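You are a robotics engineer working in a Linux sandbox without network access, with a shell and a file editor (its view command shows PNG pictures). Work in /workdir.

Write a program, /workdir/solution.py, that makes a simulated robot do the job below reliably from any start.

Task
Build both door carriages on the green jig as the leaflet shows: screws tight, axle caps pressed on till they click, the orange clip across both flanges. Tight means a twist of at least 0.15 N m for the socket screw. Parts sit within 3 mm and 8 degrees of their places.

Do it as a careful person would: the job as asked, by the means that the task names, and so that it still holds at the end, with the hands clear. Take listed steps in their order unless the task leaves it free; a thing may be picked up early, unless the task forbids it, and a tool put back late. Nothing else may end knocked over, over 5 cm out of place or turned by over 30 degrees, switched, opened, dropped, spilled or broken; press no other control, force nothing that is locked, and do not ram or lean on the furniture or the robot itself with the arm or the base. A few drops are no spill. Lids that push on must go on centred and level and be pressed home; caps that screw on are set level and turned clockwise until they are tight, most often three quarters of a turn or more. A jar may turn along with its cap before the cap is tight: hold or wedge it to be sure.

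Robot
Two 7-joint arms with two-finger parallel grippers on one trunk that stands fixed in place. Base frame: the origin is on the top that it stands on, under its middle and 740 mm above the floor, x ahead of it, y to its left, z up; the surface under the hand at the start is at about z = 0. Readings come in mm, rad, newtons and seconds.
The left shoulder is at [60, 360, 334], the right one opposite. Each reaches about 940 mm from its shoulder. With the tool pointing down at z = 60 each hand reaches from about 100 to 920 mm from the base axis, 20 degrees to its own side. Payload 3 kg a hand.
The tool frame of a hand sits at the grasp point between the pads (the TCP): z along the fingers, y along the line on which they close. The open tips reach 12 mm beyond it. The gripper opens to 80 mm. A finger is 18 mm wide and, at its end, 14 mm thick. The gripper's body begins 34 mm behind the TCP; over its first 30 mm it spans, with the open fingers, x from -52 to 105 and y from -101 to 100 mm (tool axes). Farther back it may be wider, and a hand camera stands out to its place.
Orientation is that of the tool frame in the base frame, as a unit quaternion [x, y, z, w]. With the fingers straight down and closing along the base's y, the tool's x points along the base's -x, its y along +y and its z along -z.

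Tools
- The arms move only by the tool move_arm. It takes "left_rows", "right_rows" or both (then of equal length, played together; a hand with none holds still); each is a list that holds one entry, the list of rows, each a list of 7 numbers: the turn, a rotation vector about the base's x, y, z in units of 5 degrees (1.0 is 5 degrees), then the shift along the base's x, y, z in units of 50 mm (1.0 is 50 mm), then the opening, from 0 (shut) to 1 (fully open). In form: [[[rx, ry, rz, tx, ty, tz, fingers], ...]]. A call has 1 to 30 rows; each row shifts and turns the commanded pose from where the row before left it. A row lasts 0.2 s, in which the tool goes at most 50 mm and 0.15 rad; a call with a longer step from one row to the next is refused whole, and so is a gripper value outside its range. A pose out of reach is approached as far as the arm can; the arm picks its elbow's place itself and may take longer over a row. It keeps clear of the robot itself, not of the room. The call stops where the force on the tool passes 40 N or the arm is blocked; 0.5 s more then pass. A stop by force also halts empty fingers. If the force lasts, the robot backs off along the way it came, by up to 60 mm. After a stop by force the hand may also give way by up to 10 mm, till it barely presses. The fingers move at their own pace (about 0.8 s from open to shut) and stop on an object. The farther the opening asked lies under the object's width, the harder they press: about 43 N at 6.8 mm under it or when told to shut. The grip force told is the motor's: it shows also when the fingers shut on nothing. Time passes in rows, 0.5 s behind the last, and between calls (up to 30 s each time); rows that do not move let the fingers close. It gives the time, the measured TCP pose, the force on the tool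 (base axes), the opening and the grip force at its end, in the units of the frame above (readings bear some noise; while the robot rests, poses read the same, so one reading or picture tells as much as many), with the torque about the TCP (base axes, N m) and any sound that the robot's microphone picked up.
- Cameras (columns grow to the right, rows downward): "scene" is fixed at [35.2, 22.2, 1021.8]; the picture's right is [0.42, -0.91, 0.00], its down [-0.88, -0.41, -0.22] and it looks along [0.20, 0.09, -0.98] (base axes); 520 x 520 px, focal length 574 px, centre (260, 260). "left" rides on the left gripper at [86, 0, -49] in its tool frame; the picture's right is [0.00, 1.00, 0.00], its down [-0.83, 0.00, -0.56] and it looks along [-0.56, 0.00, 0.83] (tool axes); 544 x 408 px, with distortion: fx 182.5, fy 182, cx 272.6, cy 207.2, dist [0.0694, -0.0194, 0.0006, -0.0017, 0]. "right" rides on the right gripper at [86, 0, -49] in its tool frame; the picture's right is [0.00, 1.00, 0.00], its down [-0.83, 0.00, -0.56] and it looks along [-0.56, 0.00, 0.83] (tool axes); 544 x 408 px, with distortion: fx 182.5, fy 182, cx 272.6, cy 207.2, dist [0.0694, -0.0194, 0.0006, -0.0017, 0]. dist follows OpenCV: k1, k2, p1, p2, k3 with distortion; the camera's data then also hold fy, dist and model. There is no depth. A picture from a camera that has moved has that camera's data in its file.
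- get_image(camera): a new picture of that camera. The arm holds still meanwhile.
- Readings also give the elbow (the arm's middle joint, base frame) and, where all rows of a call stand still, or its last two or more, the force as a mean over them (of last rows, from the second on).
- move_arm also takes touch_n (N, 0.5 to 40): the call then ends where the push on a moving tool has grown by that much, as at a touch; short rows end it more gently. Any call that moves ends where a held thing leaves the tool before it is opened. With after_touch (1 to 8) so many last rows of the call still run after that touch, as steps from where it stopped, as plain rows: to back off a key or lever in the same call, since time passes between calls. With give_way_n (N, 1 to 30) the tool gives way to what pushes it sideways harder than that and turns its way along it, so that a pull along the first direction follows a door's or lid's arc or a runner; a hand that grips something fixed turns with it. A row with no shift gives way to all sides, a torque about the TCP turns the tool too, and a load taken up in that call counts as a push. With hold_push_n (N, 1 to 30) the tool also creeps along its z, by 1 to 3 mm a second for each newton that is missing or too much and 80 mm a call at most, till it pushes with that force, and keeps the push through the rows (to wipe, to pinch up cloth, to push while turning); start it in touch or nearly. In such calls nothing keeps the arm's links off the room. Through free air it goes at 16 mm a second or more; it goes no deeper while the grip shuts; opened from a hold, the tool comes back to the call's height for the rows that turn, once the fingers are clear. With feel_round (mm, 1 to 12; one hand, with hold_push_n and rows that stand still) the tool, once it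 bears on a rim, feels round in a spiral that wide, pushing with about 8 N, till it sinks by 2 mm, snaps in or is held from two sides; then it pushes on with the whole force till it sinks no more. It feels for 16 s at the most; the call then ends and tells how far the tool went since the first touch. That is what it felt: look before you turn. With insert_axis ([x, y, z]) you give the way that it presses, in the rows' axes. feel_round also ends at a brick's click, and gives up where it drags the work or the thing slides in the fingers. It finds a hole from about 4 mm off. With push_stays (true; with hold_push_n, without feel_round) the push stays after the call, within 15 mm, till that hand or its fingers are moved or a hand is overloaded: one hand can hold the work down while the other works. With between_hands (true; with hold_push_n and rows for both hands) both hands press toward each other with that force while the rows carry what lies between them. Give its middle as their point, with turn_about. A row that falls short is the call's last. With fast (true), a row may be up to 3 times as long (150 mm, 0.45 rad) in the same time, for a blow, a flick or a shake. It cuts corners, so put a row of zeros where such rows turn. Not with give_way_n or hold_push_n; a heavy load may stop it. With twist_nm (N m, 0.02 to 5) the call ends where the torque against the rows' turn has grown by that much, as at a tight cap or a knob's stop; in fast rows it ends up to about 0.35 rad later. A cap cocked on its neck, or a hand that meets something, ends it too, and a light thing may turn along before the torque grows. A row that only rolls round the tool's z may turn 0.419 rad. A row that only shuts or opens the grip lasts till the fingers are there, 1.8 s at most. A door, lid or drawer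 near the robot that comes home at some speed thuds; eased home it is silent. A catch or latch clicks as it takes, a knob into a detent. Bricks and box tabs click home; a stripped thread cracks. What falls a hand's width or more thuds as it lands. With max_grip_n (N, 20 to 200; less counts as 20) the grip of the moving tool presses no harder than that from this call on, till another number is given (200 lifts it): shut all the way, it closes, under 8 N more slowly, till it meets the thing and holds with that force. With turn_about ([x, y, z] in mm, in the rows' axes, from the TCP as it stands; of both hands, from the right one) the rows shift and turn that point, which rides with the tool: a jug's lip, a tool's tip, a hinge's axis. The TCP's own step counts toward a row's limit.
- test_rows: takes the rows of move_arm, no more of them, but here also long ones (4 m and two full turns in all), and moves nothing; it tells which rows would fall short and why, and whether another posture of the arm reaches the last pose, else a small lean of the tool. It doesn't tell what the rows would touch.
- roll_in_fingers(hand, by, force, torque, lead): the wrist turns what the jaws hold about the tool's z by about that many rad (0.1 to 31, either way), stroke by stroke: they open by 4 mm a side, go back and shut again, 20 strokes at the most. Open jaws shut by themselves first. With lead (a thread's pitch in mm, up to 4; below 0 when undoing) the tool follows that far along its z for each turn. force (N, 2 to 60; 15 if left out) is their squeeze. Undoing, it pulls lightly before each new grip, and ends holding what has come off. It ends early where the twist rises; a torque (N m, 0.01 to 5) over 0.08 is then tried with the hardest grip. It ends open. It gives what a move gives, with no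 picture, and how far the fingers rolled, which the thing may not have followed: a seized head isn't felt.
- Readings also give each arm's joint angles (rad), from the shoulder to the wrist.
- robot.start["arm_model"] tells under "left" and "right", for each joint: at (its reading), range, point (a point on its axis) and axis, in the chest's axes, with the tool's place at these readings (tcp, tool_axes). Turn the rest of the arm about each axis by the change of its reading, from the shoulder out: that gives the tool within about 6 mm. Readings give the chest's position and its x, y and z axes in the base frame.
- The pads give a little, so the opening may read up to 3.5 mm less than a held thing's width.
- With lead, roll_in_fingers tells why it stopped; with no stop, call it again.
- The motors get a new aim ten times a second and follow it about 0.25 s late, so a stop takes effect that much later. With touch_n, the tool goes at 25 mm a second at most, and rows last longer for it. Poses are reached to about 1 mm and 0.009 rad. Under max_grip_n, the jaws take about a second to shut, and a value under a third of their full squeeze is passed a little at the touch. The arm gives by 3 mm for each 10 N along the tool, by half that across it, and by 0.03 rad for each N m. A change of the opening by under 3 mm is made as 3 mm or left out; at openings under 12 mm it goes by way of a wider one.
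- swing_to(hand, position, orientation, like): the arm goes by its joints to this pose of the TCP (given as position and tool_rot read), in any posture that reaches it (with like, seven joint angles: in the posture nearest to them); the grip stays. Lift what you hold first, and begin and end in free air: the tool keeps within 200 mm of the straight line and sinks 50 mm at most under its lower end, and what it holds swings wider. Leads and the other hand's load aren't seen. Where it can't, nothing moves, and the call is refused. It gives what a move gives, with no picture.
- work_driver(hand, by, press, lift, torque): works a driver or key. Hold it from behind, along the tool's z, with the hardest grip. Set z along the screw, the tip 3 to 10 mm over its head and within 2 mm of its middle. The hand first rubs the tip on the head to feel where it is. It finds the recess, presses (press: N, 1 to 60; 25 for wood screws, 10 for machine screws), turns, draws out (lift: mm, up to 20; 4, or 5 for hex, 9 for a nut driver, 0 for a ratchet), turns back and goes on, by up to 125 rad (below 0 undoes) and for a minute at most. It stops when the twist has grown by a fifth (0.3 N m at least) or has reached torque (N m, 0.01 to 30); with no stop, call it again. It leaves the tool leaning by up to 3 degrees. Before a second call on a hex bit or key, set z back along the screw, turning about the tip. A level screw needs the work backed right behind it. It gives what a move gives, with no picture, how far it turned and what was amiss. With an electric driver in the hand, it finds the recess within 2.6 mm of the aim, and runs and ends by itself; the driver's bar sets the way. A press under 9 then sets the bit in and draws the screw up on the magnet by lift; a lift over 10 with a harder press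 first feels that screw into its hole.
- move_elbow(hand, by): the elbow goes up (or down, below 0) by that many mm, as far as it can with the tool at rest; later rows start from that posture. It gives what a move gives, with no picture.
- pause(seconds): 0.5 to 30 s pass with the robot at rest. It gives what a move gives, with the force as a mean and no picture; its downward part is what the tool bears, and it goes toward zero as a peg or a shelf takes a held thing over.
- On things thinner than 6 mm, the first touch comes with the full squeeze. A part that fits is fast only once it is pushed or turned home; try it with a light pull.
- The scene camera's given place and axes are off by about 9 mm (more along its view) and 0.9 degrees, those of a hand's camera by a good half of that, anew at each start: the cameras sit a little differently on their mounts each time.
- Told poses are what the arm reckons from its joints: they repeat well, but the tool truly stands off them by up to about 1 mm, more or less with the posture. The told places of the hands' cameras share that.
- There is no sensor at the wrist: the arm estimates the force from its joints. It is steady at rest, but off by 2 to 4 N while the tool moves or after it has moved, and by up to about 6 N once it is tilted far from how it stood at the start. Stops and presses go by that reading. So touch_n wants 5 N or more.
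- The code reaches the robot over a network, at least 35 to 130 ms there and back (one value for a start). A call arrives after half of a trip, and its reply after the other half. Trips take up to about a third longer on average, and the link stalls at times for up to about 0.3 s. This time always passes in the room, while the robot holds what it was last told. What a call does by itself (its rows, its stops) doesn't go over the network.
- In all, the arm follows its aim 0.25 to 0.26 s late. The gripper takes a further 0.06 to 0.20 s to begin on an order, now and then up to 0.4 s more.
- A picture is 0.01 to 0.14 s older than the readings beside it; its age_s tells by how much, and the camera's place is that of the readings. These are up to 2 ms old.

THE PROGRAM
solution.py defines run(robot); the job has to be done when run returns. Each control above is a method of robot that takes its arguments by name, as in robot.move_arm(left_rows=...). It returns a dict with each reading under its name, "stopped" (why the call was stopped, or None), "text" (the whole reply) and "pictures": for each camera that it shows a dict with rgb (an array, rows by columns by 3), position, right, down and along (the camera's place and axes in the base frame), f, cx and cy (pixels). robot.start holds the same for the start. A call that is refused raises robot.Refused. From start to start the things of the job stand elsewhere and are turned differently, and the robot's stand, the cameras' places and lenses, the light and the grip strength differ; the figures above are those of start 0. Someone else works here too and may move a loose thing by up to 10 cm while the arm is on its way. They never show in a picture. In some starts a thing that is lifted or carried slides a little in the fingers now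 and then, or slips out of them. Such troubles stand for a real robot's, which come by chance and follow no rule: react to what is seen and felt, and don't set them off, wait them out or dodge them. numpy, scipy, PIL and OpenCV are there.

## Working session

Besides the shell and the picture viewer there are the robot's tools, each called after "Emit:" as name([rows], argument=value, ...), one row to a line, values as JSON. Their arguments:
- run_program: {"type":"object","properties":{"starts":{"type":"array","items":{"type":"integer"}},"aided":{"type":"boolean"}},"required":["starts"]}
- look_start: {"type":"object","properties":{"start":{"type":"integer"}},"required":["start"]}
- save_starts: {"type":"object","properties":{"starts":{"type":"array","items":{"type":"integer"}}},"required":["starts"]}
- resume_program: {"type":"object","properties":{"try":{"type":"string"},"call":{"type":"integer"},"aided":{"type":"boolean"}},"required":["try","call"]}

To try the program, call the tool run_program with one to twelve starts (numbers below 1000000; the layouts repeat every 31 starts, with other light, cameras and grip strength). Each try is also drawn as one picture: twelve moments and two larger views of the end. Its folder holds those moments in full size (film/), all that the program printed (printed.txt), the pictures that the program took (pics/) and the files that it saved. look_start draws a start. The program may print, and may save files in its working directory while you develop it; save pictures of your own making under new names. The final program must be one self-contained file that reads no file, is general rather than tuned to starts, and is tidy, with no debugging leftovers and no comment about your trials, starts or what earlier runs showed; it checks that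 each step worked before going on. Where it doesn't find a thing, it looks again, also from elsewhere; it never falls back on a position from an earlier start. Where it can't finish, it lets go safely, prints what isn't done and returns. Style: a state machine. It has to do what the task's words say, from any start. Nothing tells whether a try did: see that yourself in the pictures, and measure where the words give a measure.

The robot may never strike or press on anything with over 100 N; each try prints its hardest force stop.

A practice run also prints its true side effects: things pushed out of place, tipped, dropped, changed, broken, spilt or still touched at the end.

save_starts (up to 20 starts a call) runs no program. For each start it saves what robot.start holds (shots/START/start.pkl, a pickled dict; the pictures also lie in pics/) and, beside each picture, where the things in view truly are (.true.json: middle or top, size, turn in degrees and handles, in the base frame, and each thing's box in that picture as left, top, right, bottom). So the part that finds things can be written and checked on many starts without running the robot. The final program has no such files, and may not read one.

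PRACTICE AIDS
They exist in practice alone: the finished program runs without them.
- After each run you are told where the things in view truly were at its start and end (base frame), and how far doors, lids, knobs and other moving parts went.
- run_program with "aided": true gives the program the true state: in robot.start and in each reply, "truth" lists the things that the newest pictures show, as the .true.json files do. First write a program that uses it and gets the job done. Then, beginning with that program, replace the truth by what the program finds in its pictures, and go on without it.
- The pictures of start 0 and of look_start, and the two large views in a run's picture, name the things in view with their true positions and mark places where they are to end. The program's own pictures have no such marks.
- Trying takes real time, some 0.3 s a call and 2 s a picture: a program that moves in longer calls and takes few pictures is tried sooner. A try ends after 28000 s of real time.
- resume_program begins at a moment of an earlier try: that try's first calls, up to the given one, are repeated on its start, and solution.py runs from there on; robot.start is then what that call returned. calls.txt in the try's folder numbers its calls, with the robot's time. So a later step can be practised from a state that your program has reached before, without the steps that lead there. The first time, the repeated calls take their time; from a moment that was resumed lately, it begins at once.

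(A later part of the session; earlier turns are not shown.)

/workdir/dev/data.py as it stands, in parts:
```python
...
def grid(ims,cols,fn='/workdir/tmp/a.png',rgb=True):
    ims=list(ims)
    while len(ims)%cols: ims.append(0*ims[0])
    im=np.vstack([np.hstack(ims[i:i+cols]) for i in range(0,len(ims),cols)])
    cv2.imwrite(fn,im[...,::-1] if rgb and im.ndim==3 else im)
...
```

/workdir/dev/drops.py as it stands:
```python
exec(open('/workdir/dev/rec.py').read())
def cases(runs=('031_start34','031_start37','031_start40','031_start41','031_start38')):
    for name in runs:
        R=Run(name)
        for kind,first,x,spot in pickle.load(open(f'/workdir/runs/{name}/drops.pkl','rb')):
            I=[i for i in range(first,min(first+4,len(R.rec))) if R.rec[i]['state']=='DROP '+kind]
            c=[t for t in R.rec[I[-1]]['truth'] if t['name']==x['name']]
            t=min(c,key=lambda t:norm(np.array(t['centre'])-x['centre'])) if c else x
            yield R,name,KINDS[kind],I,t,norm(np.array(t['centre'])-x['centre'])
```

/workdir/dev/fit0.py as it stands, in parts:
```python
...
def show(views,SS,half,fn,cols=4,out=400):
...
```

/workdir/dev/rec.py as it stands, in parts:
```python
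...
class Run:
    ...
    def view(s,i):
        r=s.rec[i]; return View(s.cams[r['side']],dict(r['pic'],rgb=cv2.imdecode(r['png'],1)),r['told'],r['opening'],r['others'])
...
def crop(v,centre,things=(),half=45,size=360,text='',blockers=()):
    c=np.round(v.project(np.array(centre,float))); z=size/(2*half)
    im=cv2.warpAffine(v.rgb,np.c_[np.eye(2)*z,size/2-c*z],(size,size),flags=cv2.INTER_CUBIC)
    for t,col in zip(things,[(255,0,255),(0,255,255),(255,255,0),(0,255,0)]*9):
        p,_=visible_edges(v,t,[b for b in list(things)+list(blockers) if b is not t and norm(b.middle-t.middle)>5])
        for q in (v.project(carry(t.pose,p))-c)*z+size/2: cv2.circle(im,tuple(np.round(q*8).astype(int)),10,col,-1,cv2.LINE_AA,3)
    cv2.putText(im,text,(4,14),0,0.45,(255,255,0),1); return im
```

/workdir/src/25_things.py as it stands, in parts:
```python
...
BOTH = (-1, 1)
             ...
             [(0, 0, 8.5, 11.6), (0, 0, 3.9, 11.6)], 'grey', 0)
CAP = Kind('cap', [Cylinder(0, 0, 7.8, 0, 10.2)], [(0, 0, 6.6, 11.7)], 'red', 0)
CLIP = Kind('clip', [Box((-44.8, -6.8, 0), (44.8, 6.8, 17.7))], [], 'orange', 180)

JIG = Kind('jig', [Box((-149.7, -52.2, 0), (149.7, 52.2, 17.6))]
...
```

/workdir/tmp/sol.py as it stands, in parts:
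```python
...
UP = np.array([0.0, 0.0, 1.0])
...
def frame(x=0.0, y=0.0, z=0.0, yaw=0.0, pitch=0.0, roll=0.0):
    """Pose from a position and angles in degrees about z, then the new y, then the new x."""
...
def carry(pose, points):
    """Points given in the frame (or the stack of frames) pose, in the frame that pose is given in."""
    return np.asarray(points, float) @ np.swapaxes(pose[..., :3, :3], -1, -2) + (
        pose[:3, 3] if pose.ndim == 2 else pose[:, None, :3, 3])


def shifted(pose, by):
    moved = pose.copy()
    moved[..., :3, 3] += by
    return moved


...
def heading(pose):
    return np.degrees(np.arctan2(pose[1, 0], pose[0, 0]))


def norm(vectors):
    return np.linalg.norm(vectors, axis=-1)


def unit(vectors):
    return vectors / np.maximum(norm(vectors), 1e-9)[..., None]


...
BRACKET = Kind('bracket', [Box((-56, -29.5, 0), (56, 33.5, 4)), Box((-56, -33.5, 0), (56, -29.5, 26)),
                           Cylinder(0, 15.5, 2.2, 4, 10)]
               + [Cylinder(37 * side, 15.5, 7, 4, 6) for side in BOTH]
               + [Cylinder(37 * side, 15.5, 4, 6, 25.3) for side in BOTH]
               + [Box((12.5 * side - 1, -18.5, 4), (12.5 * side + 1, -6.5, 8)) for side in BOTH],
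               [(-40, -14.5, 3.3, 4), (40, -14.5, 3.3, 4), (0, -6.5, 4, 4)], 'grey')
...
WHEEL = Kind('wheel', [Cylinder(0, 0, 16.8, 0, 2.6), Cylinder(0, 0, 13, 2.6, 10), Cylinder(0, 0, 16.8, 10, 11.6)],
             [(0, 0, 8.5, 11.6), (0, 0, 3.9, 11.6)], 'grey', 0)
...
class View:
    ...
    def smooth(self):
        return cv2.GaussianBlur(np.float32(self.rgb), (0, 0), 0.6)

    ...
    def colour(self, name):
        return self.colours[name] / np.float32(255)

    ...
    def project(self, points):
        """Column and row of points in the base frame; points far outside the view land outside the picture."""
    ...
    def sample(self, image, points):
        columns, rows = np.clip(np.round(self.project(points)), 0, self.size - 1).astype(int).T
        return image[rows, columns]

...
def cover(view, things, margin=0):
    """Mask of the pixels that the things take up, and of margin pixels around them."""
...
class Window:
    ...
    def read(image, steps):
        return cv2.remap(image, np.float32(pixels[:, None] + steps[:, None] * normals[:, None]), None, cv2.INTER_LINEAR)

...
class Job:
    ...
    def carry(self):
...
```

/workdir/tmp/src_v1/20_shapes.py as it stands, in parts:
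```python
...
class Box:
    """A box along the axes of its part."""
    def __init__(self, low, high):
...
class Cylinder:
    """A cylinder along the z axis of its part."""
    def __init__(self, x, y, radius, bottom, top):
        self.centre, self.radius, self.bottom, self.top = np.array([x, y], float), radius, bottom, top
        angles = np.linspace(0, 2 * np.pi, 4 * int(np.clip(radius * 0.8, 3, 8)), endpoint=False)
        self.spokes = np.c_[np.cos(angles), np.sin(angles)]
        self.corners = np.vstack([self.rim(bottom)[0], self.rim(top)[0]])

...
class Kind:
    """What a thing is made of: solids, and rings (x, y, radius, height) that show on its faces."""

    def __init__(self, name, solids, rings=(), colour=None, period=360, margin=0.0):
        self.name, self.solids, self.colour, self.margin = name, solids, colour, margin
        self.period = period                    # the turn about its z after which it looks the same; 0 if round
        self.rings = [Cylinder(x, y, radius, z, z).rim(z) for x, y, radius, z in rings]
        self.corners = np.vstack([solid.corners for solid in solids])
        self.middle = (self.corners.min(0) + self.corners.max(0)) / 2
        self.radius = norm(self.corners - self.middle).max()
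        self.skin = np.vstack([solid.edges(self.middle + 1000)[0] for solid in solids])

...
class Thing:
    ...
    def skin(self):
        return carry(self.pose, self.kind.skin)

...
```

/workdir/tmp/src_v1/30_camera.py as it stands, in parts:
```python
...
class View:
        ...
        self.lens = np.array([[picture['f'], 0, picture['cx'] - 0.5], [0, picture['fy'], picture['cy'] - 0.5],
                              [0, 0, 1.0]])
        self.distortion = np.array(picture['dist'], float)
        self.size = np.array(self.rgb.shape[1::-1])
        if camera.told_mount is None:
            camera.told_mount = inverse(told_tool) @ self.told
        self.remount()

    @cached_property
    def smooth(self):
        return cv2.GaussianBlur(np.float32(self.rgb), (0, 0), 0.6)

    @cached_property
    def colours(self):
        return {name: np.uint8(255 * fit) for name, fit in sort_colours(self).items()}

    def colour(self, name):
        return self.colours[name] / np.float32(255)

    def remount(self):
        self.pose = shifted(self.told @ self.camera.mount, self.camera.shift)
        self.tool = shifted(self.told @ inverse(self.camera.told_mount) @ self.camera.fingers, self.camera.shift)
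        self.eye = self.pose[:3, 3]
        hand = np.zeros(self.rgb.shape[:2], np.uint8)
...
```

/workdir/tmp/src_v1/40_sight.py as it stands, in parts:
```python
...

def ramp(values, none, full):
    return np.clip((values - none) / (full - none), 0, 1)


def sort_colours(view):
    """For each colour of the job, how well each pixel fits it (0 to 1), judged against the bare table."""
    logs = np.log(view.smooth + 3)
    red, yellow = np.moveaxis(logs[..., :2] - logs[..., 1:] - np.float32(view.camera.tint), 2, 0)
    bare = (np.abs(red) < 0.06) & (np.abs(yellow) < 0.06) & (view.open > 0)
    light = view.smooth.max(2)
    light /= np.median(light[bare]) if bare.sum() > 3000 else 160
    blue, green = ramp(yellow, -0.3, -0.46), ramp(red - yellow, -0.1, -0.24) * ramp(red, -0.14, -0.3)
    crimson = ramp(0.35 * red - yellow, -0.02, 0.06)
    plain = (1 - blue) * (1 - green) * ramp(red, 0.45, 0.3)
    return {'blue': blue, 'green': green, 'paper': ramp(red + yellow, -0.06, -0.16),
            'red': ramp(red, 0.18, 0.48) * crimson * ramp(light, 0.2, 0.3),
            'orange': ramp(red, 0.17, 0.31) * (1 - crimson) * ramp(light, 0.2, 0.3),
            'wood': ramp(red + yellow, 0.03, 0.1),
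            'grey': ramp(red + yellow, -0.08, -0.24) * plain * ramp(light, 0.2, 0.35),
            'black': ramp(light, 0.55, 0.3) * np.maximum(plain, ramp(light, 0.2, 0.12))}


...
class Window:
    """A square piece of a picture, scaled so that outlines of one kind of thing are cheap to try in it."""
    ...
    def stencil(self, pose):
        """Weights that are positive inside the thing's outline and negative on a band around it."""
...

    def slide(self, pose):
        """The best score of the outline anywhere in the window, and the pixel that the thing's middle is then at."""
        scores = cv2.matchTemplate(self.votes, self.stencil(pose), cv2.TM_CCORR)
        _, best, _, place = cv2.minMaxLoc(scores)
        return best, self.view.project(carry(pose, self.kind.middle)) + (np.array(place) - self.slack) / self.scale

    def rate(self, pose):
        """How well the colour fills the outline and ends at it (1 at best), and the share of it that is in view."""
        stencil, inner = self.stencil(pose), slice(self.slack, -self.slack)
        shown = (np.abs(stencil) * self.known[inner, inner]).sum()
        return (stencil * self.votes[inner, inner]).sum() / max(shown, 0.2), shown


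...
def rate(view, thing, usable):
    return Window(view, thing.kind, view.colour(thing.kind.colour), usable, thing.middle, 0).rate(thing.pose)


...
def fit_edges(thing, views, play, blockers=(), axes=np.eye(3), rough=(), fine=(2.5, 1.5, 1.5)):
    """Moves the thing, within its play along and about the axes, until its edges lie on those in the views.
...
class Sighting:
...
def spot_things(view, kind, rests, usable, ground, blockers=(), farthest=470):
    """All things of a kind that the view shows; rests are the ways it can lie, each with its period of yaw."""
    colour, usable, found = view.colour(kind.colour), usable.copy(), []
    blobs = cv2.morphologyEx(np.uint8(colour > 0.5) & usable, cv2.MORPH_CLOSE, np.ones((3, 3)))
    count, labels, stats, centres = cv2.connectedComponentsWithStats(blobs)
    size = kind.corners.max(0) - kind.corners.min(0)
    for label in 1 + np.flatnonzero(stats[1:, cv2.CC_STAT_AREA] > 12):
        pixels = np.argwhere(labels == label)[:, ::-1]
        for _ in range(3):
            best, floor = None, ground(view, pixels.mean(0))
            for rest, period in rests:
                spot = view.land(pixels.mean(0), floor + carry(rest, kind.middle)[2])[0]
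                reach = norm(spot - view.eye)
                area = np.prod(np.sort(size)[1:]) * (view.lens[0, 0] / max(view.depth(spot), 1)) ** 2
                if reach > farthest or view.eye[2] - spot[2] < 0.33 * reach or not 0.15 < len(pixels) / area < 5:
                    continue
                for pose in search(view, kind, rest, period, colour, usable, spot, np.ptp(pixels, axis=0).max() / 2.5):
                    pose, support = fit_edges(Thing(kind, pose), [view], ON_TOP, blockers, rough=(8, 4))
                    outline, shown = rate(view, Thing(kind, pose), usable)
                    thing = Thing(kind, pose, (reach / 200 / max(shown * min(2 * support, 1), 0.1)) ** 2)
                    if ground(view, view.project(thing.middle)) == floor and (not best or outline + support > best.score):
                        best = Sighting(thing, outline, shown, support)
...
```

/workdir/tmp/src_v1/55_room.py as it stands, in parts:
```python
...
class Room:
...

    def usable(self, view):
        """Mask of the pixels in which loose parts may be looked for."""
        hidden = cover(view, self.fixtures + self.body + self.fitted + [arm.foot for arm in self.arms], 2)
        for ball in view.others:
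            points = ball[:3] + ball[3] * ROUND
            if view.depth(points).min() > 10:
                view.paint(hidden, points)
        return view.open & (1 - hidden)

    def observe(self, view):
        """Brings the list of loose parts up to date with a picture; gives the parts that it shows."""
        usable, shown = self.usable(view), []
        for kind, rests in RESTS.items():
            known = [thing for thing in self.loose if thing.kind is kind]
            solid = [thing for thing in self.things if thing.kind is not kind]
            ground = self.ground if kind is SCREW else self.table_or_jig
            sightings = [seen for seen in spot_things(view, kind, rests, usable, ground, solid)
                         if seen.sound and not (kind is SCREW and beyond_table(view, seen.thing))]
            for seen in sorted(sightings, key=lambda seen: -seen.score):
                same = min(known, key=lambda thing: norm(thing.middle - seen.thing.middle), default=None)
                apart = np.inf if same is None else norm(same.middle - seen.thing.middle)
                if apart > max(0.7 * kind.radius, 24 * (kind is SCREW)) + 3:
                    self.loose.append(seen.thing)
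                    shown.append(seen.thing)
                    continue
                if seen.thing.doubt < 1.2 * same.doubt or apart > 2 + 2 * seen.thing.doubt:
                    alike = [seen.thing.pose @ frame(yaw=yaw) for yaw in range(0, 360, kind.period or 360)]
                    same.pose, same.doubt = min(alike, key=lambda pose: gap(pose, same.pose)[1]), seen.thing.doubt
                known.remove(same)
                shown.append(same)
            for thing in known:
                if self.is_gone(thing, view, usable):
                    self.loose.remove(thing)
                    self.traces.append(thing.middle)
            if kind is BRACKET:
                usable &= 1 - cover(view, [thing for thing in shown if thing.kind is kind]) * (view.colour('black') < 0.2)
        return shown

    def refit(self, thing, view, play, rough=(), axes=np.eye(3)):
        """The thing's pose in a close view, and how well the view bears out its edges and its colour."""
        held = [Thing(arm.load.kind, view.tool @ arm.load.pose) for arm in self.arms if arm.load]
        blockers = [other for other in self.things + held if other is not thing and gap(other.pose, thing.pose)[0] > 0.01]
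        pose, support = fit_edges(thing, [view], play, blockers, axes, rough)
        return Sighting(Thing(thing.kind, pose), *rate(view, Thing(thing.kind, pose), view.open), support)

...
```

```bash
cd /workdir; cat > tmp/t15.py <<'E'
exec(open('/workdir/dev/drops.py').read())
for n,(R,name,kind,I,t,moved) in enumerate(cases()):
    print(n,name[-2:],kind.name,len(I),t['centre'],t['yaw'],t['tilt'],round(moved,1),[round(float(np.degrees(np.arcsin(unit(R.view(i).eye-t['centre'])[2])))) for i in I])
print(t)
E
python tmp/t15.py; cat tmp/x2.py
```

```text
0 34 cap 4 [365.0, 157.0, 8.0] 155.0 90 0.0 [56, 79, 49, 78]
1 34 block 4 [306.0, 70.0, 32.0] -96.0 12 0.0 [70, 76, 50, 76]
2 34 cap 4 [309.0, 201.0, 8.0] 98.0 120 0.0 [53, 80, 49, 80]
3 34 screw 4 [118.0, -104.0, 5.0] -33.0 79 0.0 [61, 86, 50, 76]
4 34 wheel 4 [268.0, 33.0, 39.0] -54.0 90 0.0 [75, 77, 60, 60]
5 34 wheel 4 [268.0, -6.0, 27.0] -147.0 11 0.0 [77, 76, 64, 63]
6 37 clip 4 [225.0, 87.0, 7.0] 112.0 90 0.0 [78, 78, 62, 63]
7 37 screw 4 [293.0, 211.0, 28.0] 1.0 76 0.0 [81, 78, 45, 76]
8 37 block 4 [480.0, 109.0, 11.0] 0.0 90 0.0 [57, 76, 46, 80]
9 37 screw 4 [317.0, 162.0, 25.0] -169.0 94 0.0 [70, 77, 46, 78]
10 37 wheel 4 [310.0, 74.0, 32.0] -32.0 166 0.0 [68, 79, 47, 79]
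11 37 cap 4 [219.0, 146.0, 6.0] -133.0 180 0.0 [74, 77, 47, 76]
12 37 cap 4 [234.0, 269.0, 6.0] -147.0 180 0.0 [73, 84, 42, 86]
13 37 wheel 4 [318.0, 179.0, 32.0] -36.0 34 0.0 [83, 84, 47, 78]
14 37 wheel 4 [342.0, 344.0, 17.0] 4.0 90 0.0 [86, 83, 47, 76]
15 37 block 4 [293.0, -68.0, 11.0] -110.0 90 0.0 [56, 76, 48, 76]
16 40 wheel 4 [521.0, 88.0, 6.0] -29.0 0 0.0 [48, 76, 50, 76]
17 40 wheel 4 [306.0, 226.0, 31.0] -82.0 168 0.0 [78, 75, 48, 75]
18 40 block 4 [307.0, 69.0, 29.0] -32.0 0 0.0 [77, 79, 55, 79]
19 40 clip 4 [268.0, 12.0, 25.0] 131.0 90 0.0 [78, 84, 50, 82]
20 40 cap 4 [378.0, 188.0, 8.0] -141.0 90 0.0 [77, 76, 50, 84]
21 40 cap 4 [283.0, 355.0, 8.0] 85.0 90 0.0 [62, 83, 80, 82]
22 40 cap 4 [354.0, -3.0, 26.0] 93.0 120 0.0 [72, 78, 52, 79]
23 40 bracket 4 [303.0, 143.0, 51.0] 107.0 26 0.0 [75, 82, 48, 76]
24 40 screw 4 [325.0, 53.0, 23.0] 171.0 79 0.0 [72, 77, 53, 79]
25 40 block 4 [349.0, -70.0, 11.0] -53.0 0 0.0 [73, 80, 52, 80]
26 40 wheel 4 [403.0, 165.0, 6.0] -3.0 0 0.0 [67, 81, 47, 77]
27 40 cap 4 [171.0, -2.0, 6.0] 104.0 0 0.0 [52, 86, 46, 80]
28 41 wheel 4 [192.0, -23.0, 6.0] 1.0 180 0.0 [67, 66, 65, 69]
29 41 wheel 4 [341.0, -27.0, 26.0] 27.0 172 0.0 [68, 79, 49, 79]
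30 41 cap 4 [309.0, -12.0, 24.0] 11.0 180 0.0 [78, 84, 45, 78]
31 41 screw 4 [399.0, 104.0, 5.0] -19.0 80 0.0 [67, 77, 46, 75]
32 41 cap 4 [324.0, 7.0, 29.0] -176.0 8 0.0 [83, 88, 45, 74]
33 41 clip 4 [195.0, 232.0, 7.0] -134.0 90 0.0 [56, 85, 42, 77]
34 41 wheel 4 [373.0, -288.0, 6.0] -123.0 180 0.0 [69, 83, 54, 81]
35 41 wheel 4 [188.0, -68.0, 6.0] -161.0 180 0.0 [70, 81, 49, 79]
36 41 block 4 [464.0, 135.0, 11.0] -50.0 90 0.0 [58, 81, 50, 81]
37 41 cap 4 [275.0, -145.0, 24.0] 164.0 180 0.0 [86, 87, 48, 77]
38 41 screw 4 [307.0, 182.0, 5.0] 1.0 80 0.0 [69, 76, 63, 62]
39 38 wheel 4 [194.0, 135.0, 6.0] 180.0 0 0.0 [61, 87, 49, 76]
40 38 cap 4 [352.0, 182.0, 26.0] 179.0 90 0.0 [69, 77, 61, 78]
41 38 screw 4 [339.0, 235.0, 27.0] 68.0 79 0.0 [78, 85, 50, 78]
42 38 block 4 [147.0, 206.0, 11.0] -108.0 0 0.0 [70, 77, 45, 77]
43 38 cap 4 [465.0, -200.0, 8.0] -143.0 90 0.0 [37, 80, 46, 81]
44 38 wheel 4 [390.0, 54.0, 6.0] -79.0 180 0.0 [72, 88, 46, 75]
45 38 cap 4 [442.0, 386.0, 6.0] 85.0 0 0.0 [63, 87, 45, 76]
46 38 cap 4 [329.0, 122.0, 28.0] -167.0 0 0.0 [82, 83, 45, 83]
47 38 clip 4 [337.0, 272.0, 30.0] 31.0 87 0.0 [71, 75, 46, 74]
48 38 wheel 4 [274.0, 415.0, 6.0] -88.0 180 0.0 [65, 87, 77, 87]
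49 38 screw 4 [308.0, 74.0, 27.0] -47.0 79 0.0 [88, 89, 46, 88]
50 38 block 4 [315.0, 109.0, 37.0] 177.0 64 0.0 [83, 86, 43, 86]
{'name': 'anti-jump block', 'centre': [315.0, 109.0, 37.0], 'size': [22.0, 51.0, 22.0], 'yaw': 177.0, 'tilt': 64, 'foot_top_z': [22.0, 51.0]}

def _run(robot):
    j = Job(robot); s = drive(j, State.SURVEY, lambda j, s: s is State.CHOOSE)
    rng = np.random.default_rng(int(j.room.jig.middle[1] * 7) % 1000 + 1000); built = int(rng.choice([1, 2, 3, 4])); print('built', built)
    s = drive(j, s, lambda j, s: s is State.CHOOSE and sum(p.done for p in j.places) >= built)
    j.vetted = set(j.room.loose); DROPS = []
    order = list(j.room.loose); rng.shuffle(order); slots = list(rng.permutation(np.linspace(-150, 150, len(order))))
    for t in order:
        try:
            g = j.planner.grips(t, PLAIN)
            if not g: continue
            j.grip, j.direct = g[0], False
            s = j.step(State.APPROACH)
            if s is not State.PICK: continue
            s = j.step(s)
            if s is not State.STAGE: j.step(s); continue
            arm = j.arm; spot = carry(j.room.jig.pose, [slots.pop(), rng.uniform(-58, 58), rng.uniform(75, 110)])
            for _ in range(20):
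                P = tool_frame(*spot, rng.uniform(-90, 90), rng.uniform(-15, 30)); q, room = j.planner.free(arm, P[None], 60, arm.load)
                if room[0] > 3: break
            arm.travel(P, q[0]); arm.grip(min(arm.opening + 25, 80)); arm.withdraw(30)
            CTX['state'] = 'DROP ' + t.kind.name; first = len(REC)
            j.look_at(spot * [1, 1, 0], 240)
            old = DROPS and [d[2] for d in DROPS] or []
            c = [x for x in CTX['truth'] if x['name'] == NAMES[t.kind.name] and all(norm(np.array(x['centre']) - o.middle) > 6 for o in j.room.loose + j.room.fitted) and all(norm(np.array(x['centre']) - o['centre']) > 6 for o in old)]
            if not c: print('lost', t.kind.name); continue
            x = min(c, key=lambda x: norm(np.array(x['centre']) - spot)); at = np.array(x['centre']) + rng.normal(size=3) * 4
            v = j.look_at(at, 140); v = j.look_at(at, 140, v.eye); e = v.eye; j.look_at(at, 140, e)
            DROPS.append((t.kind.name, first, x, spot)); say('DROPPED', t.kind.name, x['centre'], x['tilt'])
        except Trouble as e: say('trouble', e); j.recover()
    pickle.dump(DROPS, open('drops.pkl', 'wb')); print([(d[0], d[2]['centre'][2], d[2]['tilt']) for d in DROPS])
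```

```bash
cd /workdir; cat > tmp/t16.py <<'E'
exec(open('/workdir/dev/drops.py').read())
C=list(cases()); ims=[]
for n in (4,13,17,29):
    R,name,kind,I,t,moved=C[n]; v=R.view(I[2]); c=np.round(v.project(np.array(t['centre']))); half=60; size=300; z=size/2/half
    W=lambda im: cv2.warpAffine(im,np.c_[np.eye(2)*z,size/2-c*z],(size,size),flags=cv2.INTER_CUBIC)
    logs=np.log(v.smooth+3); red,yellow=np.moveaxis(logs[...,:2]-logs[...,1:]-np.float32(v.camera.tint),2,0)
    ims+=[W(v.rgb),W(cv2.applyColorMap(np.uint8(np.clip((red+yellow+0.7)/0.8,0,1)*255),cv2.COLORMAP_JET)[...,::-1].copy())]
for n in (6,19,33,47):
    R,name,kind,I,t,moved=C[n]
    ims+=[crop(R.view(I[2]),t['centre'],half=70,size=300)]
grid(ims,4)
E
python tmp/t16.py
```

```text
(no output)
```

View /workdir/tmp/a.png

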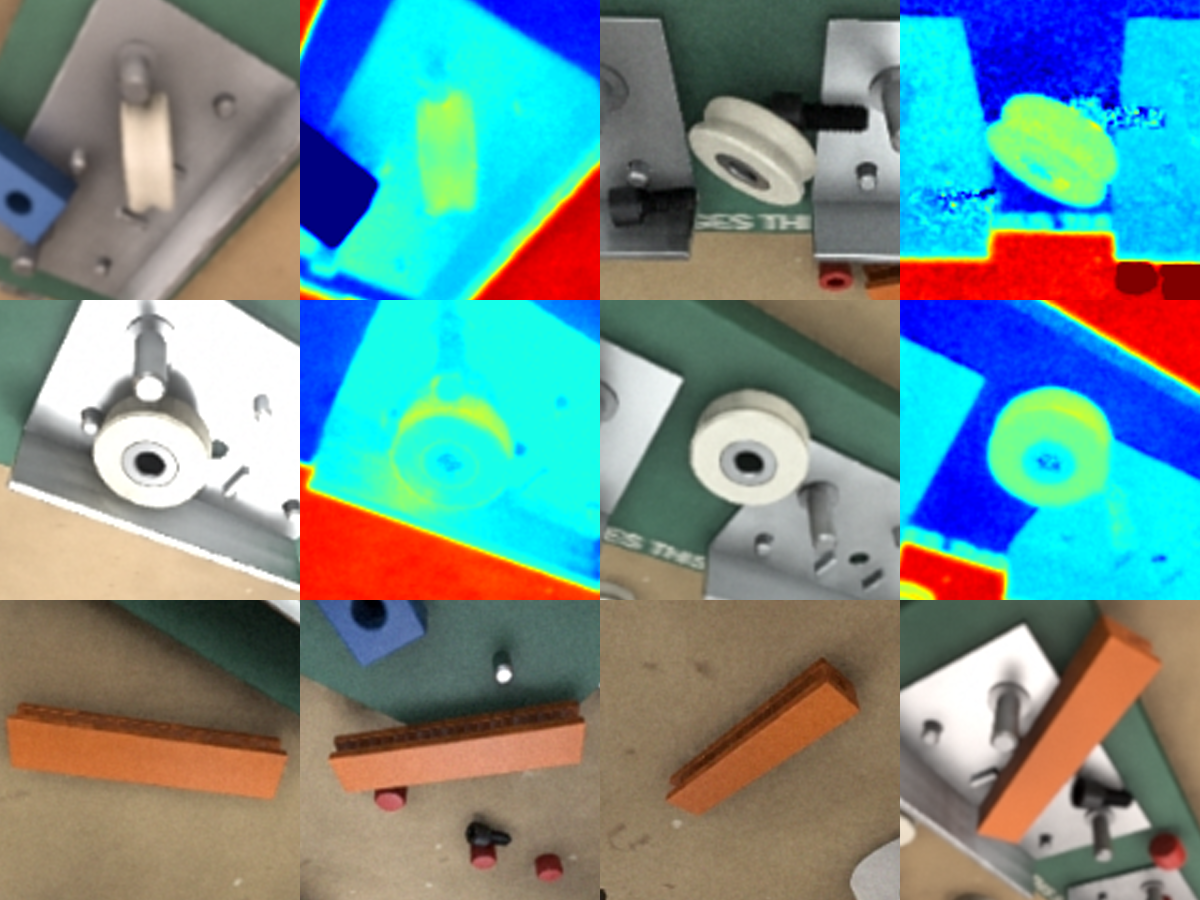

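```bash
cd /workdir; cat > tmp/t17.py <<'E'
exec(open('/workdir/dev/drops.py').read())
C=list(cases()); last=None
for n,(R,name,kind,I,t,moved) in enumerate(C):
    if kind is not WHEEL: continue
    room,arms=R.room(I[1]); out=[]
    for i in I:
        v=R.view(i); logs=np.log(v.smooth+3); w=logs[...,0]-logs[...,2]-v.camera.tint.sum()
        m=cv2.erode(cover(v,[x for x in room.things if x.kind is BRACKET]),np.ones((3,3)))&v.open&(v.colour('grey')>0.5)&(v.smooth.max(2)<245)
        p=np.array(t['centre'])+np.random.default_rng(0).normal(size=(200,3))*[6,6,3]
        ok=v.sample(v.smooth.max(2),p)<245
        out.append(f"{np.percentile(w[m>0],[20,50,90]).round(2).tolist() if m.sum()>50 else ''} w {np.percentile(v.sample(w,p)[ok],[30,60]).round(2).tolist() if ok.sum()>20 else 'sat'}")
    print(n,name[-2:],R.rec[I[1]]['side'][0],' | '.join(out[1:]))
E
python tmp/t17.py | sed -E 's/([0-9]\.[0-9]{2})[0-9]+/\1/g; s/, /,/g; s/0\././g'
```

```text
4 34 l [-.41,-.4,-.37] w [-.31,-.29] | [-.42,-.4,-.32] w [-.32,-.3] | [-.42,-.4,-.34] w [-.31,-.28]
5 34 l [-.41,-.39,-.29] w [-.4,-.38] | [-.43,-.39,-.31] w [-.39,-.35] | [-.41,-.4,-.31] w [-.39,-.34]
10 37 l [-.42,-.42,-.37] w [-.42,-.37] | [-.42,-.4,-.29] w [-.36,-.3] | [-.43,-.42,-.37] w [-.41,-.38]
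13 37 l [-.42,-.42,-.35] w [-.36,-.31] | [-.43,-.41,-.33] w [-.3,-.29] | [-.43,-.42,-.4] w [-.36,-.3]
14 37 l [-.44,-.42,-.4] w [-.3,-.28] | [-.42,-.41,-.31] w [-.3,-.27] | [-.44,-.42,-.4] w [-.29,-.21]
16 40 l [-.37,-.36,-.34] w [-.31,-.26] |  w [-.35,-.33] | [-.37,-.36,-.34] w [-.32,-.27]
17 40 l [-.39,-.38,-.34] w [-.38,-.36] | [-.41,-.39,-.31] w [-.39,-.38] | [-.39,-.38,-.28] w [-.37,-.31]
26 40 l [-.39,-.36,-.29] w [-.37,-.34] | [-.39,-.36,-.33] w [-.31,-.28] | [-.38,-.34,-.27] w [-.35,-.27]
28 41 l [-.43,-.4,-.36] w [-.35,-.3] | [-.4,-.4,-.33] w [-.36,-.3] | [-.4,-.38,-.18] w [-.37,-.31]
29 41 l [-.41,-.4,-.39] w [-.39,-.34] | [-.42,-.4,-.35] w [-.4,-.32] | [-.41,-.4,-.39] w [-.39,-.33]
34 41 l [-.43,-.42,-.37] w [-.36,-.3] |  w [-.37,-.33] | [-.43,-.4,-.34] w [-.36,-.31]
35 41 l [-.4,-.38,-.2] w [-.37,-.3] | [-.41,-.4,-.37] w [-.37,-.32] | [-.41,-.39,-.25] w [-.37,-.3]
39 38 l [-.43,-.42,-.32] w [-.38,-.31] | [-.43,-.42,-.31] w [-.33,-.31] | [-.43,-.42,-.37] w [-.36,-.31]
44 38 l [-.45,-.43,-.39] w [-.38,-.31] | [-.43,-.42,-.41] w [-.38,-.32] | [-.45,-.42,-.38] w [-.38,-.31]
48 38 l [-.41,-.39,-.3] w [-.38,-.3] | [-.41,-.38,-.29] w [-.37,-.3] | [-.42,-.4,-.32] w [-.38,-.3]
```

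```bash
cd /workdir; cp -r src tmp/src_v2; python - <<'E'
import re
def sub(f,a,b,n=1):
    s=open(f).read(); assert s.count(a)>=1,(f,a); open(f,'w').write(s.replace(a,b,n))
sub('src/20_shapes.py','''    def __init__(self, name, solids, rings=(), colour=None, period=360, margin=0.0):
        self.name, self.solids, self.colour, self.margin = name, solids, colour, margin
''','''    def __init__(self, name, solids, rings=(), colour=None, period=360, margin=0.0, hollow=None):
        self.name, self.solids, self.colour, self.margin = name, solids, colour, margin
        self.hollow = hollow                    # points in an opening of its underside, and points on the rim around it
''')
sub('src/20_shapes.py','''        self.radius = norm(self.corners - self.middle).max()
''','''        self.radius, self.size = norm(self.corners - self.middle).max(), np.ptp(self.corners, axis=0)
''')
sub('src/25_things.py','''CAP = Kind('cap', [Cylinder(0, 0, 7.8, 0, 10.2)], [(0, 0, 6.6, 11.7)], 'red', 0)
CLIP = Kind('clip', [Box((-44.8, -6.8, 0), (44.8, 6.8, 17.7))], [], 'orange', 180)
''','''CAP = Kind('cap', [Cylinder(0, 0, 7.8, 0, 10.2)], [(0, 0, 6.6, 11.7)], 'red', 0,
           hollow=[Cylinder(0, 0, radius, 0, 0).rim(0)[0] for radius in (1.5, 6)])
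CLIP = Kind('clip', [Box((-44.8, -6.8, 0), (44.8, 6.8, 17.7))], [], 'orange', 180,
            hollow=[[(x, y * side, 0) for x in range(-36, 37, 8) for side in BOTH] for y in (0.7, 4.8)])
''')
sub('src/30_camera.py','''    @cached_property
    def colours(self):''','''    @cached_property
    def hues(self):
        """How much redder than green, and how much greener than blue, each pixel is than the bare table."""
        logs = np.log(self.smooth + 3)
        return np.moveaxis(logs[..., :2] - logs[..., 1:] - np.float32(self.camera.tint), 2, 0)

    @cached_property
    def colours(self):''')
sub('src/40_sight.py','''    logs = np.log(view.smooth + 3)
    red, yellow = np.moveaxis(logs[..., :2] - logs[..., 1:] - np.float32(view.camera.tint), 2, 0)
''','''    red, yellow = view.hues
''')
sub('src/40_sight.py','''    def slide(self, pose):
        """The best score of the outline anywhere in the window, and the pixel that the thing's middle is then at."""
        scores = cv2.matchTemplate(self.votes, self.stencil(pose), cv2.TM_CCORR)
        _, best, _, place = cv2.minMaxLoc(scores)
''','''    def scores(self, pose):
        """The score of the outline at each place in the window."""
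        return cv2.matchTemplate(self.votes, self.stencil(pose), cv2.TM_CCORR)

    def places(self, points):
        """Rows and columns of those scores that have the middle of the window's thing at the points."""
        places = np.round((self.view.project(points) - self.centre) * self.scale).clip(-self.slack, self.slack)
        return tuple(places.astype(int).T[::-1] + self.slack)

    def slide(self, pose):
        """The best score of the outline anywhere in the window, and the pixel that the thing's middle is then at."""
        _, best, _, place = cv2.minMaxLoc(self.scores(pose))
''')
sub('src/40_sight.py','''    size = kind.corners.max(0) - kind.corners.min(0)
''','')
sub('src/40_sight.py','np.sort(size)[1:]','np.sort(kind.size)[1:]')
open('src/40_sight.py','a').write('''

def rank_turns(kind, sights, middle, spread, step):
    """For turns of all sorts, the pose near the middle whose outline best fits the colour; the best first."""
    offsets = [np.arange(-reach, reach + 0.1, step) for reach in spread]
    grid = middle + np.stack(np.meshgrid(*offsets), -1).reshape(-1, 3)
    grid = grid[grid[:, 2] > 0.3 * kind.size.min()]
    windows = [Window(view, kind, colour, usable, middle, 1.6 * max(spread) * view.lens[0, 0] / norm(middle - view.eye))
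               for view, colour, usable in sights]
    places, found = [window.places(grid) for window in windows], []
    for pitch, yaw, spin in itertools.product(range(0, 181, 30), range(0, 360, 15), range(0, kind.period or 1, 90)):
        if pitch % 180 or spin == 0 and yaw < max(kind.period, 1):
            turn = frame(yaw=yaw, pitch=pitch) @ frame(yaw=spin) @ frame(*-kind.middle)
            scores = sum(window.scores(shifted(turn, middle))[place] for window, place in zip(windows, places))
            found.append((scores.max(), shifted(turn, grid[scores.argmax()])))
    return [pose for _, pose in sorted(found, key=lambda entry: -entry[0])]


def hollowness(thing, views):
    """Above 0 where the views show a dark opening in the thing's underside, below 0 where they show it on top."""
    total = 0.0
    for view in views:
        facing = unit(thing.middle - view.eye) @ thing.pose[:3, 2]
        face = thing.pose @ frame(z=thing.kind.size[2] * (facing < 0))
        inner, rim = (view.sample(view.smooth, carry(face, points))[:, 0].mean() + 5 for points in thing.kind.hollow)
        total += np.sign(facing) * ramp(abs(facing), 0.1, 0.4) * ramp(1 - inner / rim, 0.05, 0.4)
    return total / len(views)


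def locate(kind, sights, spot, blockers):
    """A part that lies in any way near the spot, from sights (view, colour, usable pixels) of it from several sides."""
    views, found = [view for view, _, _ in sights], []
    rough = rank_turns(kind, sights, spot * [1, 1, 0] + 24 * UP, (27, 27, 27), 3)[0]
    poses = rank_turns(kind, sights, carry(rough, kind.middle), (6, 6, 6), 1.5)[:10]
    for pose in poses + [pose @ frame(z=kind.size[2], roll=180) for pose in poses[:3]]:
        pose, support = fit_edges(Thing(kind, pose), views, ANYHOW, blockers, rough=() if kind is WHEEL else (4,),
                                  fine=(3.5, 2.5, 2, 1.5, 1.5))
        thing = Thing(kind, pose)
        outline, shown = np.mean([Window(view, kind, colour, usable, thing.middle, 0).rate(pose)
                                  for view, colour, usable in sights], 0)
        found.append(Sighting(thing, outline, shown, support))
    return max(found, key=lambda seen: seen.score + (0.5 * hollowness(seen.thing, views) if kind.hollow else 0))
''')
sub('src/40_sight.py','''

def ramp(''','''ANYHOW = np.array([4.0, 4.0, 4.0, 0.25, 0.25, 0.25])       # the same for a part that may lie in any way


def ramp(''')
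sub('src/55_room.py','''    def usable(self, view):
        """Mask of the pixels in which loose parts may be looked for."""
        hidden = cover(view, self.fixtures + self.body + self.fitted + [arm.foot for arm in self.arms], 2)
''','''    def usable(self, view, parts):
        """Mask of the pixels that show neither the robot nor the fixtures nor these parts."""
        hidden = cover(view, self.fixtures + self.body + parts + [arm.foot for arm in self.arms], 2)
''')
sub('src/55_room.py','usable, shown = self.usable(view), []','usable, shown = self.usable(view, self.fitted), []')
sub('src/55_room.py','''    def refit(self, thing, view''','''    def sight(self, view, kind):
        """The view, its fit to the colour of a kind, and the pixels in which a lost part of that kind would show."""
        colour, parts = view.colour(kind.colour), self.loose + self.fitted
        alike = [part for part in parts if part.kind is kind or (kind, part.kind) == (BRACKET, WHEEL)]
        usable = self.usable(view, alike)
        if kind is WHEEL:                       # it is a little yellower than the steel, where there is no glare
            usable &= view.smooth.min(2) < 235
            steel = cover(view, [part for part in parts if part.kind is BRACKET]) & usable & (colour > 0.5)
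            if steel.sum() > 200:
                warmth = view.hues.sum(0)
                colour = colour * ramp(warmth - np.median(warmth[steel > 0]), 0.03, 0.075)
        return view, colour, usable

    def refit(self, thing, view''')
E
cat > tmp/t18.py <<'E'
exec(open('/workdir/dev/drops.py').read())
C=list(cases()); ims=[]; sel=[int(a) for a in sys.argv[1:] if a.isdigit()]; kinds=[a for a in sys.argv[1:] if not a.isdigit()]
rng=np.random.default_rng(0)
for n,(R,name,kind,I,t,moved) in enumerate(C):
    if (sel and n not in sel) or (kinds and kind.name not in kinds): continue
    room,arms=R.room(I[1]); V=[R.view(i) for i in I[1:]]; t0=time.time()
    s=locate(kind,[room.sight(v,kind) for v in V],np.array(t['centre'])+rng.normal(size=3)*6,room.things)
    th=s.thing; tilt=np.degrees(np.arccos(th.pose[2,2]))
    print(n,kind.name,'d',(th.middle-t['centre']).round(0),'tilt',round(tilt),t['tilt'],'yaw',round(heading(th.pose)),t['yaw'],f'out {s.outline:.2f} sh {s.shown:.2f} sup {s.support:.2f}',f'hol {hollowness(th,V):.2f}' if kind.hollow else '',f'low {th.skin[:,2].min():.1f} {time.time()-t0:.1f}s')
    ims+=[crop(v,th.middle,[th],half=int(kind.radius*1.5+14),size=200,text=str(n)) for v in V]
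if ims: grid(ims[:36],6)
E
python tmp/t18.py
```

```text
0 cap d [-0.  1.  0.] tilt 89 90 yaw -87 155.0 out 0.79 sh 1.00 sup 0.68 hol -0.02 low 0.3 0.9s
1 block d [-1. -1.  0.] tilt 13 12 yaw -95 -96.0 out 0.89 sh 0.99 sup 0.78  low 15.8 1.4s
2 cap d [-1.  0.  1.] tilt 121 120 yaw 148 98.0 out 0.84 sh 1.00 sup 0.78 hol 0.67 low -0.4 0.8s
3 screw d [ 0. -1.  0.] tilt 80 79 yaw 20 -33.0 out 0.76 sh 1.00 sup 0.73  low -0.5 0.6s
4 wheel d [ 0. -0.  5.] tilt 92 90 yaw -89 -54.0 out 0.58 sh 0.99 sup 0.27  low 27.0 0.6s
5 wheel d [ 0. -0.  0.] tilt 10 11 yaw -2 -147.0 out 0.50 sh 0.99 sup 0.75  low 18.4 0.6s
6 clip d [-1. -0. -0.] tilt 90 90 yaw 112 112.0 out 0.90 sh 1.00 sup 0.71 hol 0.01 low -0.1 1.1s
7 screw d [-0. -1. -0.] tilt 75 76 yaw 56 1.0 out 0.54 sh 1.00 sup 0.62  low 21.0 0.6s
8 block d [-1.  0.  0.] tilt 90 90 yaw -110 0.0 out 0.89 sh 1.00 sup 0.71  low 0.3 1.4s
9 screw d [-0. -1. -0.] tilt 93 94 yaw -119 -169.0 out 0.69 sh 1.00 sup 0.73  low 17.6 0.6s
10 wheel d [ 10.   1. -13.] tilt 93 166 yaw -160 -32.0 out 0.40 sh 0.99 sup 0.29  low 1.5 0.6s
11 cap d [-1. -1.  1.] tilt 179 180 yaw -174 -133.0 out 0.84 sh 1.00 sup 0.80 hol 1.00 low 1.8 0.9s
12 cap d [-1. -1.  1.] tilt 180 180 yaw -180 -147.0 out 0.83 sh 1.00 sup 0.79 hol 1.00 low 2.0 0.9s
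13 wheel d [-1. -1.  1.] tilt 36 34 yaw 128 -36.0 out 0.82 sh 0.98 sup 0.62  low 18.6 0.7s
14 wheel d [-1. -0.  1.] tilt 91 90 yaw 9 4.0 out 0.70 sh 0.70 sup 0.37  low 1.7 0.6s
15 block d [-1. -1.  0.] tilt 91 90 yaw 169 -110.0 out 0.90 sh 1.00 sup 0.69  low 0.4 1.3s
16 wheel d [ 1. -1. -0.] tilt 0 0 yaw 177 -29.0 out 0.72 sh 0.84 sup 0.68  low -0.1 0.6s
17 wheel d [ 1.  6. -7.] tilt 62 168 yaw -90 -82.0 out 0.38 sh 0.90 sup 0.29  low 6.6 0.6s
18 block d [ 1. -1. -1.] tilt 1 0 yaw -32 -32.0 out 0.92 sh 1.00 sup 0.66  low 17.0 1.6s
19 clip d [ 1. -1.  0.] tilt 94 90 yaw -49 131.0 out 0.77 sh 0.95 sup 0.80 hol 0.27 low 17.5 1.1s
20 cap d [ 1. -1. -0.] tilt 157 90 yaw -136 -141.0 out 0.78 sh 1.00 sup 0.41 hol 0.00 low 0.2 0.9s
21 cap d [ 0. -2. -4.] tilt 20 90 yaw -55 85.0 out 0.78 sh 1.00 sup 0.42 hol 0.00 low -3.0 0.8s
22 cap d [ 1. -2.  1.] tilt 124 120 yaw -74 93.0 out 0.84 sh 1.00 sup 0.74 hol 0.95 low 17.3 0.8s
23 bracket d [ -9.  -2. -20.] tilt 154 26 yaw -73 107.0 out 0.66 sh 0.71 sup 0.60  low -1.4 2.0s
24 screw d [ 0. -1. -0.] tilt 79 79 yaw -81 171.0 out 0.66 sh 1.00 sup 0.79  low 17.1 0.6s
25 block d [-0. -1. -0.] tilt 0 0 yaw -53 -53.0 out 0.92 sh 0.96 sup 0.75  low -0.3 1.2s
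26 wheel d [ 1. -1. -0.] tilt 1 0 yaw -178 -3.0 out 0.60 sh 0.89 sup 0.65  low -0.3 0.6s
27 cap d [ 0. -1. -2.] tilt 0 0 yaw 176 104.0 out 0.88 sh 1.00 sup 0.80 hol 0.00 low -0.8 0.8s
28 wheel d [ 1. -1. -0.] tilt 1 180 yaw 2 1.0 out 0.74 sh 1.00 sup 0.76  low -0.2 0.6s
29 wheel d [-0. -1.  1.] tilt 9 172 yaw 29 27.0 out 0.71 sh 1.00 sup 0.78  low 18.2 0.6s
30 cap d [-0. -1.  2.] tilt 174 180 yaw 54 11.0 out 0.75 sh 1.00 sup 0.72 hol 1.00 low 20.3 0.9s
31 screw d [ 1. -1.  1.] tilt 79 80 yaw 65 -19.0 out 0.72 sh 1.00 sup 0.66  low -0.3 0.6s
32 cap d [ 0. -1. -1.] tilt 9 8 yaw -104 -176.0 out 0.82 sh 1.00 sup 0.77 hol 0.00 low 22.3 0.9s
33 clip d [ 0. -1.  0.] tilt 89 90 yaw -134 -134.0 out 0.90 sh 1.00 sup 0.82 hol 0.17 low -0.1 1.0s
34 wheel d [ 1. -1.  1.] tilt 177 180 yaw 178 -123.0 out 0.75 sh 0.92 sup 0.75  low -0.0 0.6s
35 wheel d [ 1. -1.  0.] tilt 1 180 yaw 1 -161.0 out 0.72 sh 1.00 sup 0.76  low 0.0 0.6s
36 block d [ 1. -1.  0.] tilt 91 90 yaw -79 -50.0 out 0.89 sh 0.93 sup 0.64  low 0.4 1.3s
37 cap d [-0. -0.  2.] tilt 176 180 yaw -2 164.0 out 0.55 sh 1.00 sup 0.82 hol 0.67 low 20.7 0.9s
38 screw d [ 0. -1.  1.] tilt 78 80 yaw -86 1.0 out 0.77 sh 1.00 sup 0.73  low -0.3 0.6s
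39 wheel d [ 0. -1. -0.] tilt 177 0 yaw 179 180.0 out 0.73 sh 1.00 sup 0.74  low -1.0 0.6s
40 cap d [-0. -2. -0.] tilt 91 90 yaw -82 179.0 out 0.84 sh 1.00 sup 0.62 hol 0.04 low 17.7 0.9s
41 screw d [ 0. -1. -0.] tilt 77 79 yaw 120 68.0 out 0.66 sh 1.00 sup 0.71  low 20.2 0.6s
42 block d [-0. -1.  0.] tilt 1 0 yaw -108 -108.0 out 0.90 sh 1.00 sup 0.66  low 0.1 1.4s
43 cap d [ 0. -1. -0.] tilt 83 90 yaw 104 -143.0 out 0.77 sh 0.86 sup 0.43 hol 0.00 low -0.5 0.8s
44 wheel d [-0. -1. -0.] tilt 0 180 yaw 2 -79.0 out 0.66 sh 1.00 sup 0.64  low -0.2 0.6s
45 cap d [ 0. -1. -1.] tilt 178 0 yaw 175 85.0 out 0.86 sh 1.00 sup 0.69 hol 0.00 low -0.8 0.9s
46 cap d [-0.  0.  0.] tilt 169 0 yaw -173 -167.0 out 0.71 sh 1.00 sup 0.76 hol 0.00 low 21.7 0.9s
47 clip d [ 0. -0.  0.] tilt 92 87 yaw -149 31.0 out 0.81 sh 1.00 sup 0.66 hol 0.13 low 18.9 1.1s
48 wheel d [0. 0. 2.] tilt 6 180 yaw -93 -88.0 out 0.69 sh 1.00 sup 0.76  low 0.3 0.6s
49 screw d [ 0. -0. -1.] tilt 77 79 yaw 1 -47.0 out 0.57 sh 1.00 sup 0.67  low 20.1 0.6s
50 block d [ 0. -0. -0.] tilt 64 64 yaw 178 177.0 out 0.85 sh 0.98 sup 0.60  low 22.2 1.6s
```

```bash
cd /workdir; cat > tmp/t16.py <<'E'
exec(open('/workdir/dev/drops.py').read())
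C=list(cases()); ims=[]
for n in map(int,sys.argv[1:]):
    R,name,kind,I,t,moved=C[n]; room,arms=R.room(I[1])
    for i in I[1:]:
        v=R.view(i); c=np.round(v.project(np.array(t['centre']))); half=max(45,kind.radius*1.6); size=200; z=size/2/half
        W=lambda im: cv2.warpAffine(im,np.c_[np.eye(2)*z,size/2-c*z],(size,size),flags=cv2.INTER_CUBIC)
        _,col,us=room.sight(v,kind)
        ims+=[W(v.rgb),W(np.uint8(np.dstack([col*us*255,col*us*255,(1-us)*160+col*us*255])))]
grid(ims,6)
E
python tmp/t16.py 4 10 17 23
```

```text
(no output)
```

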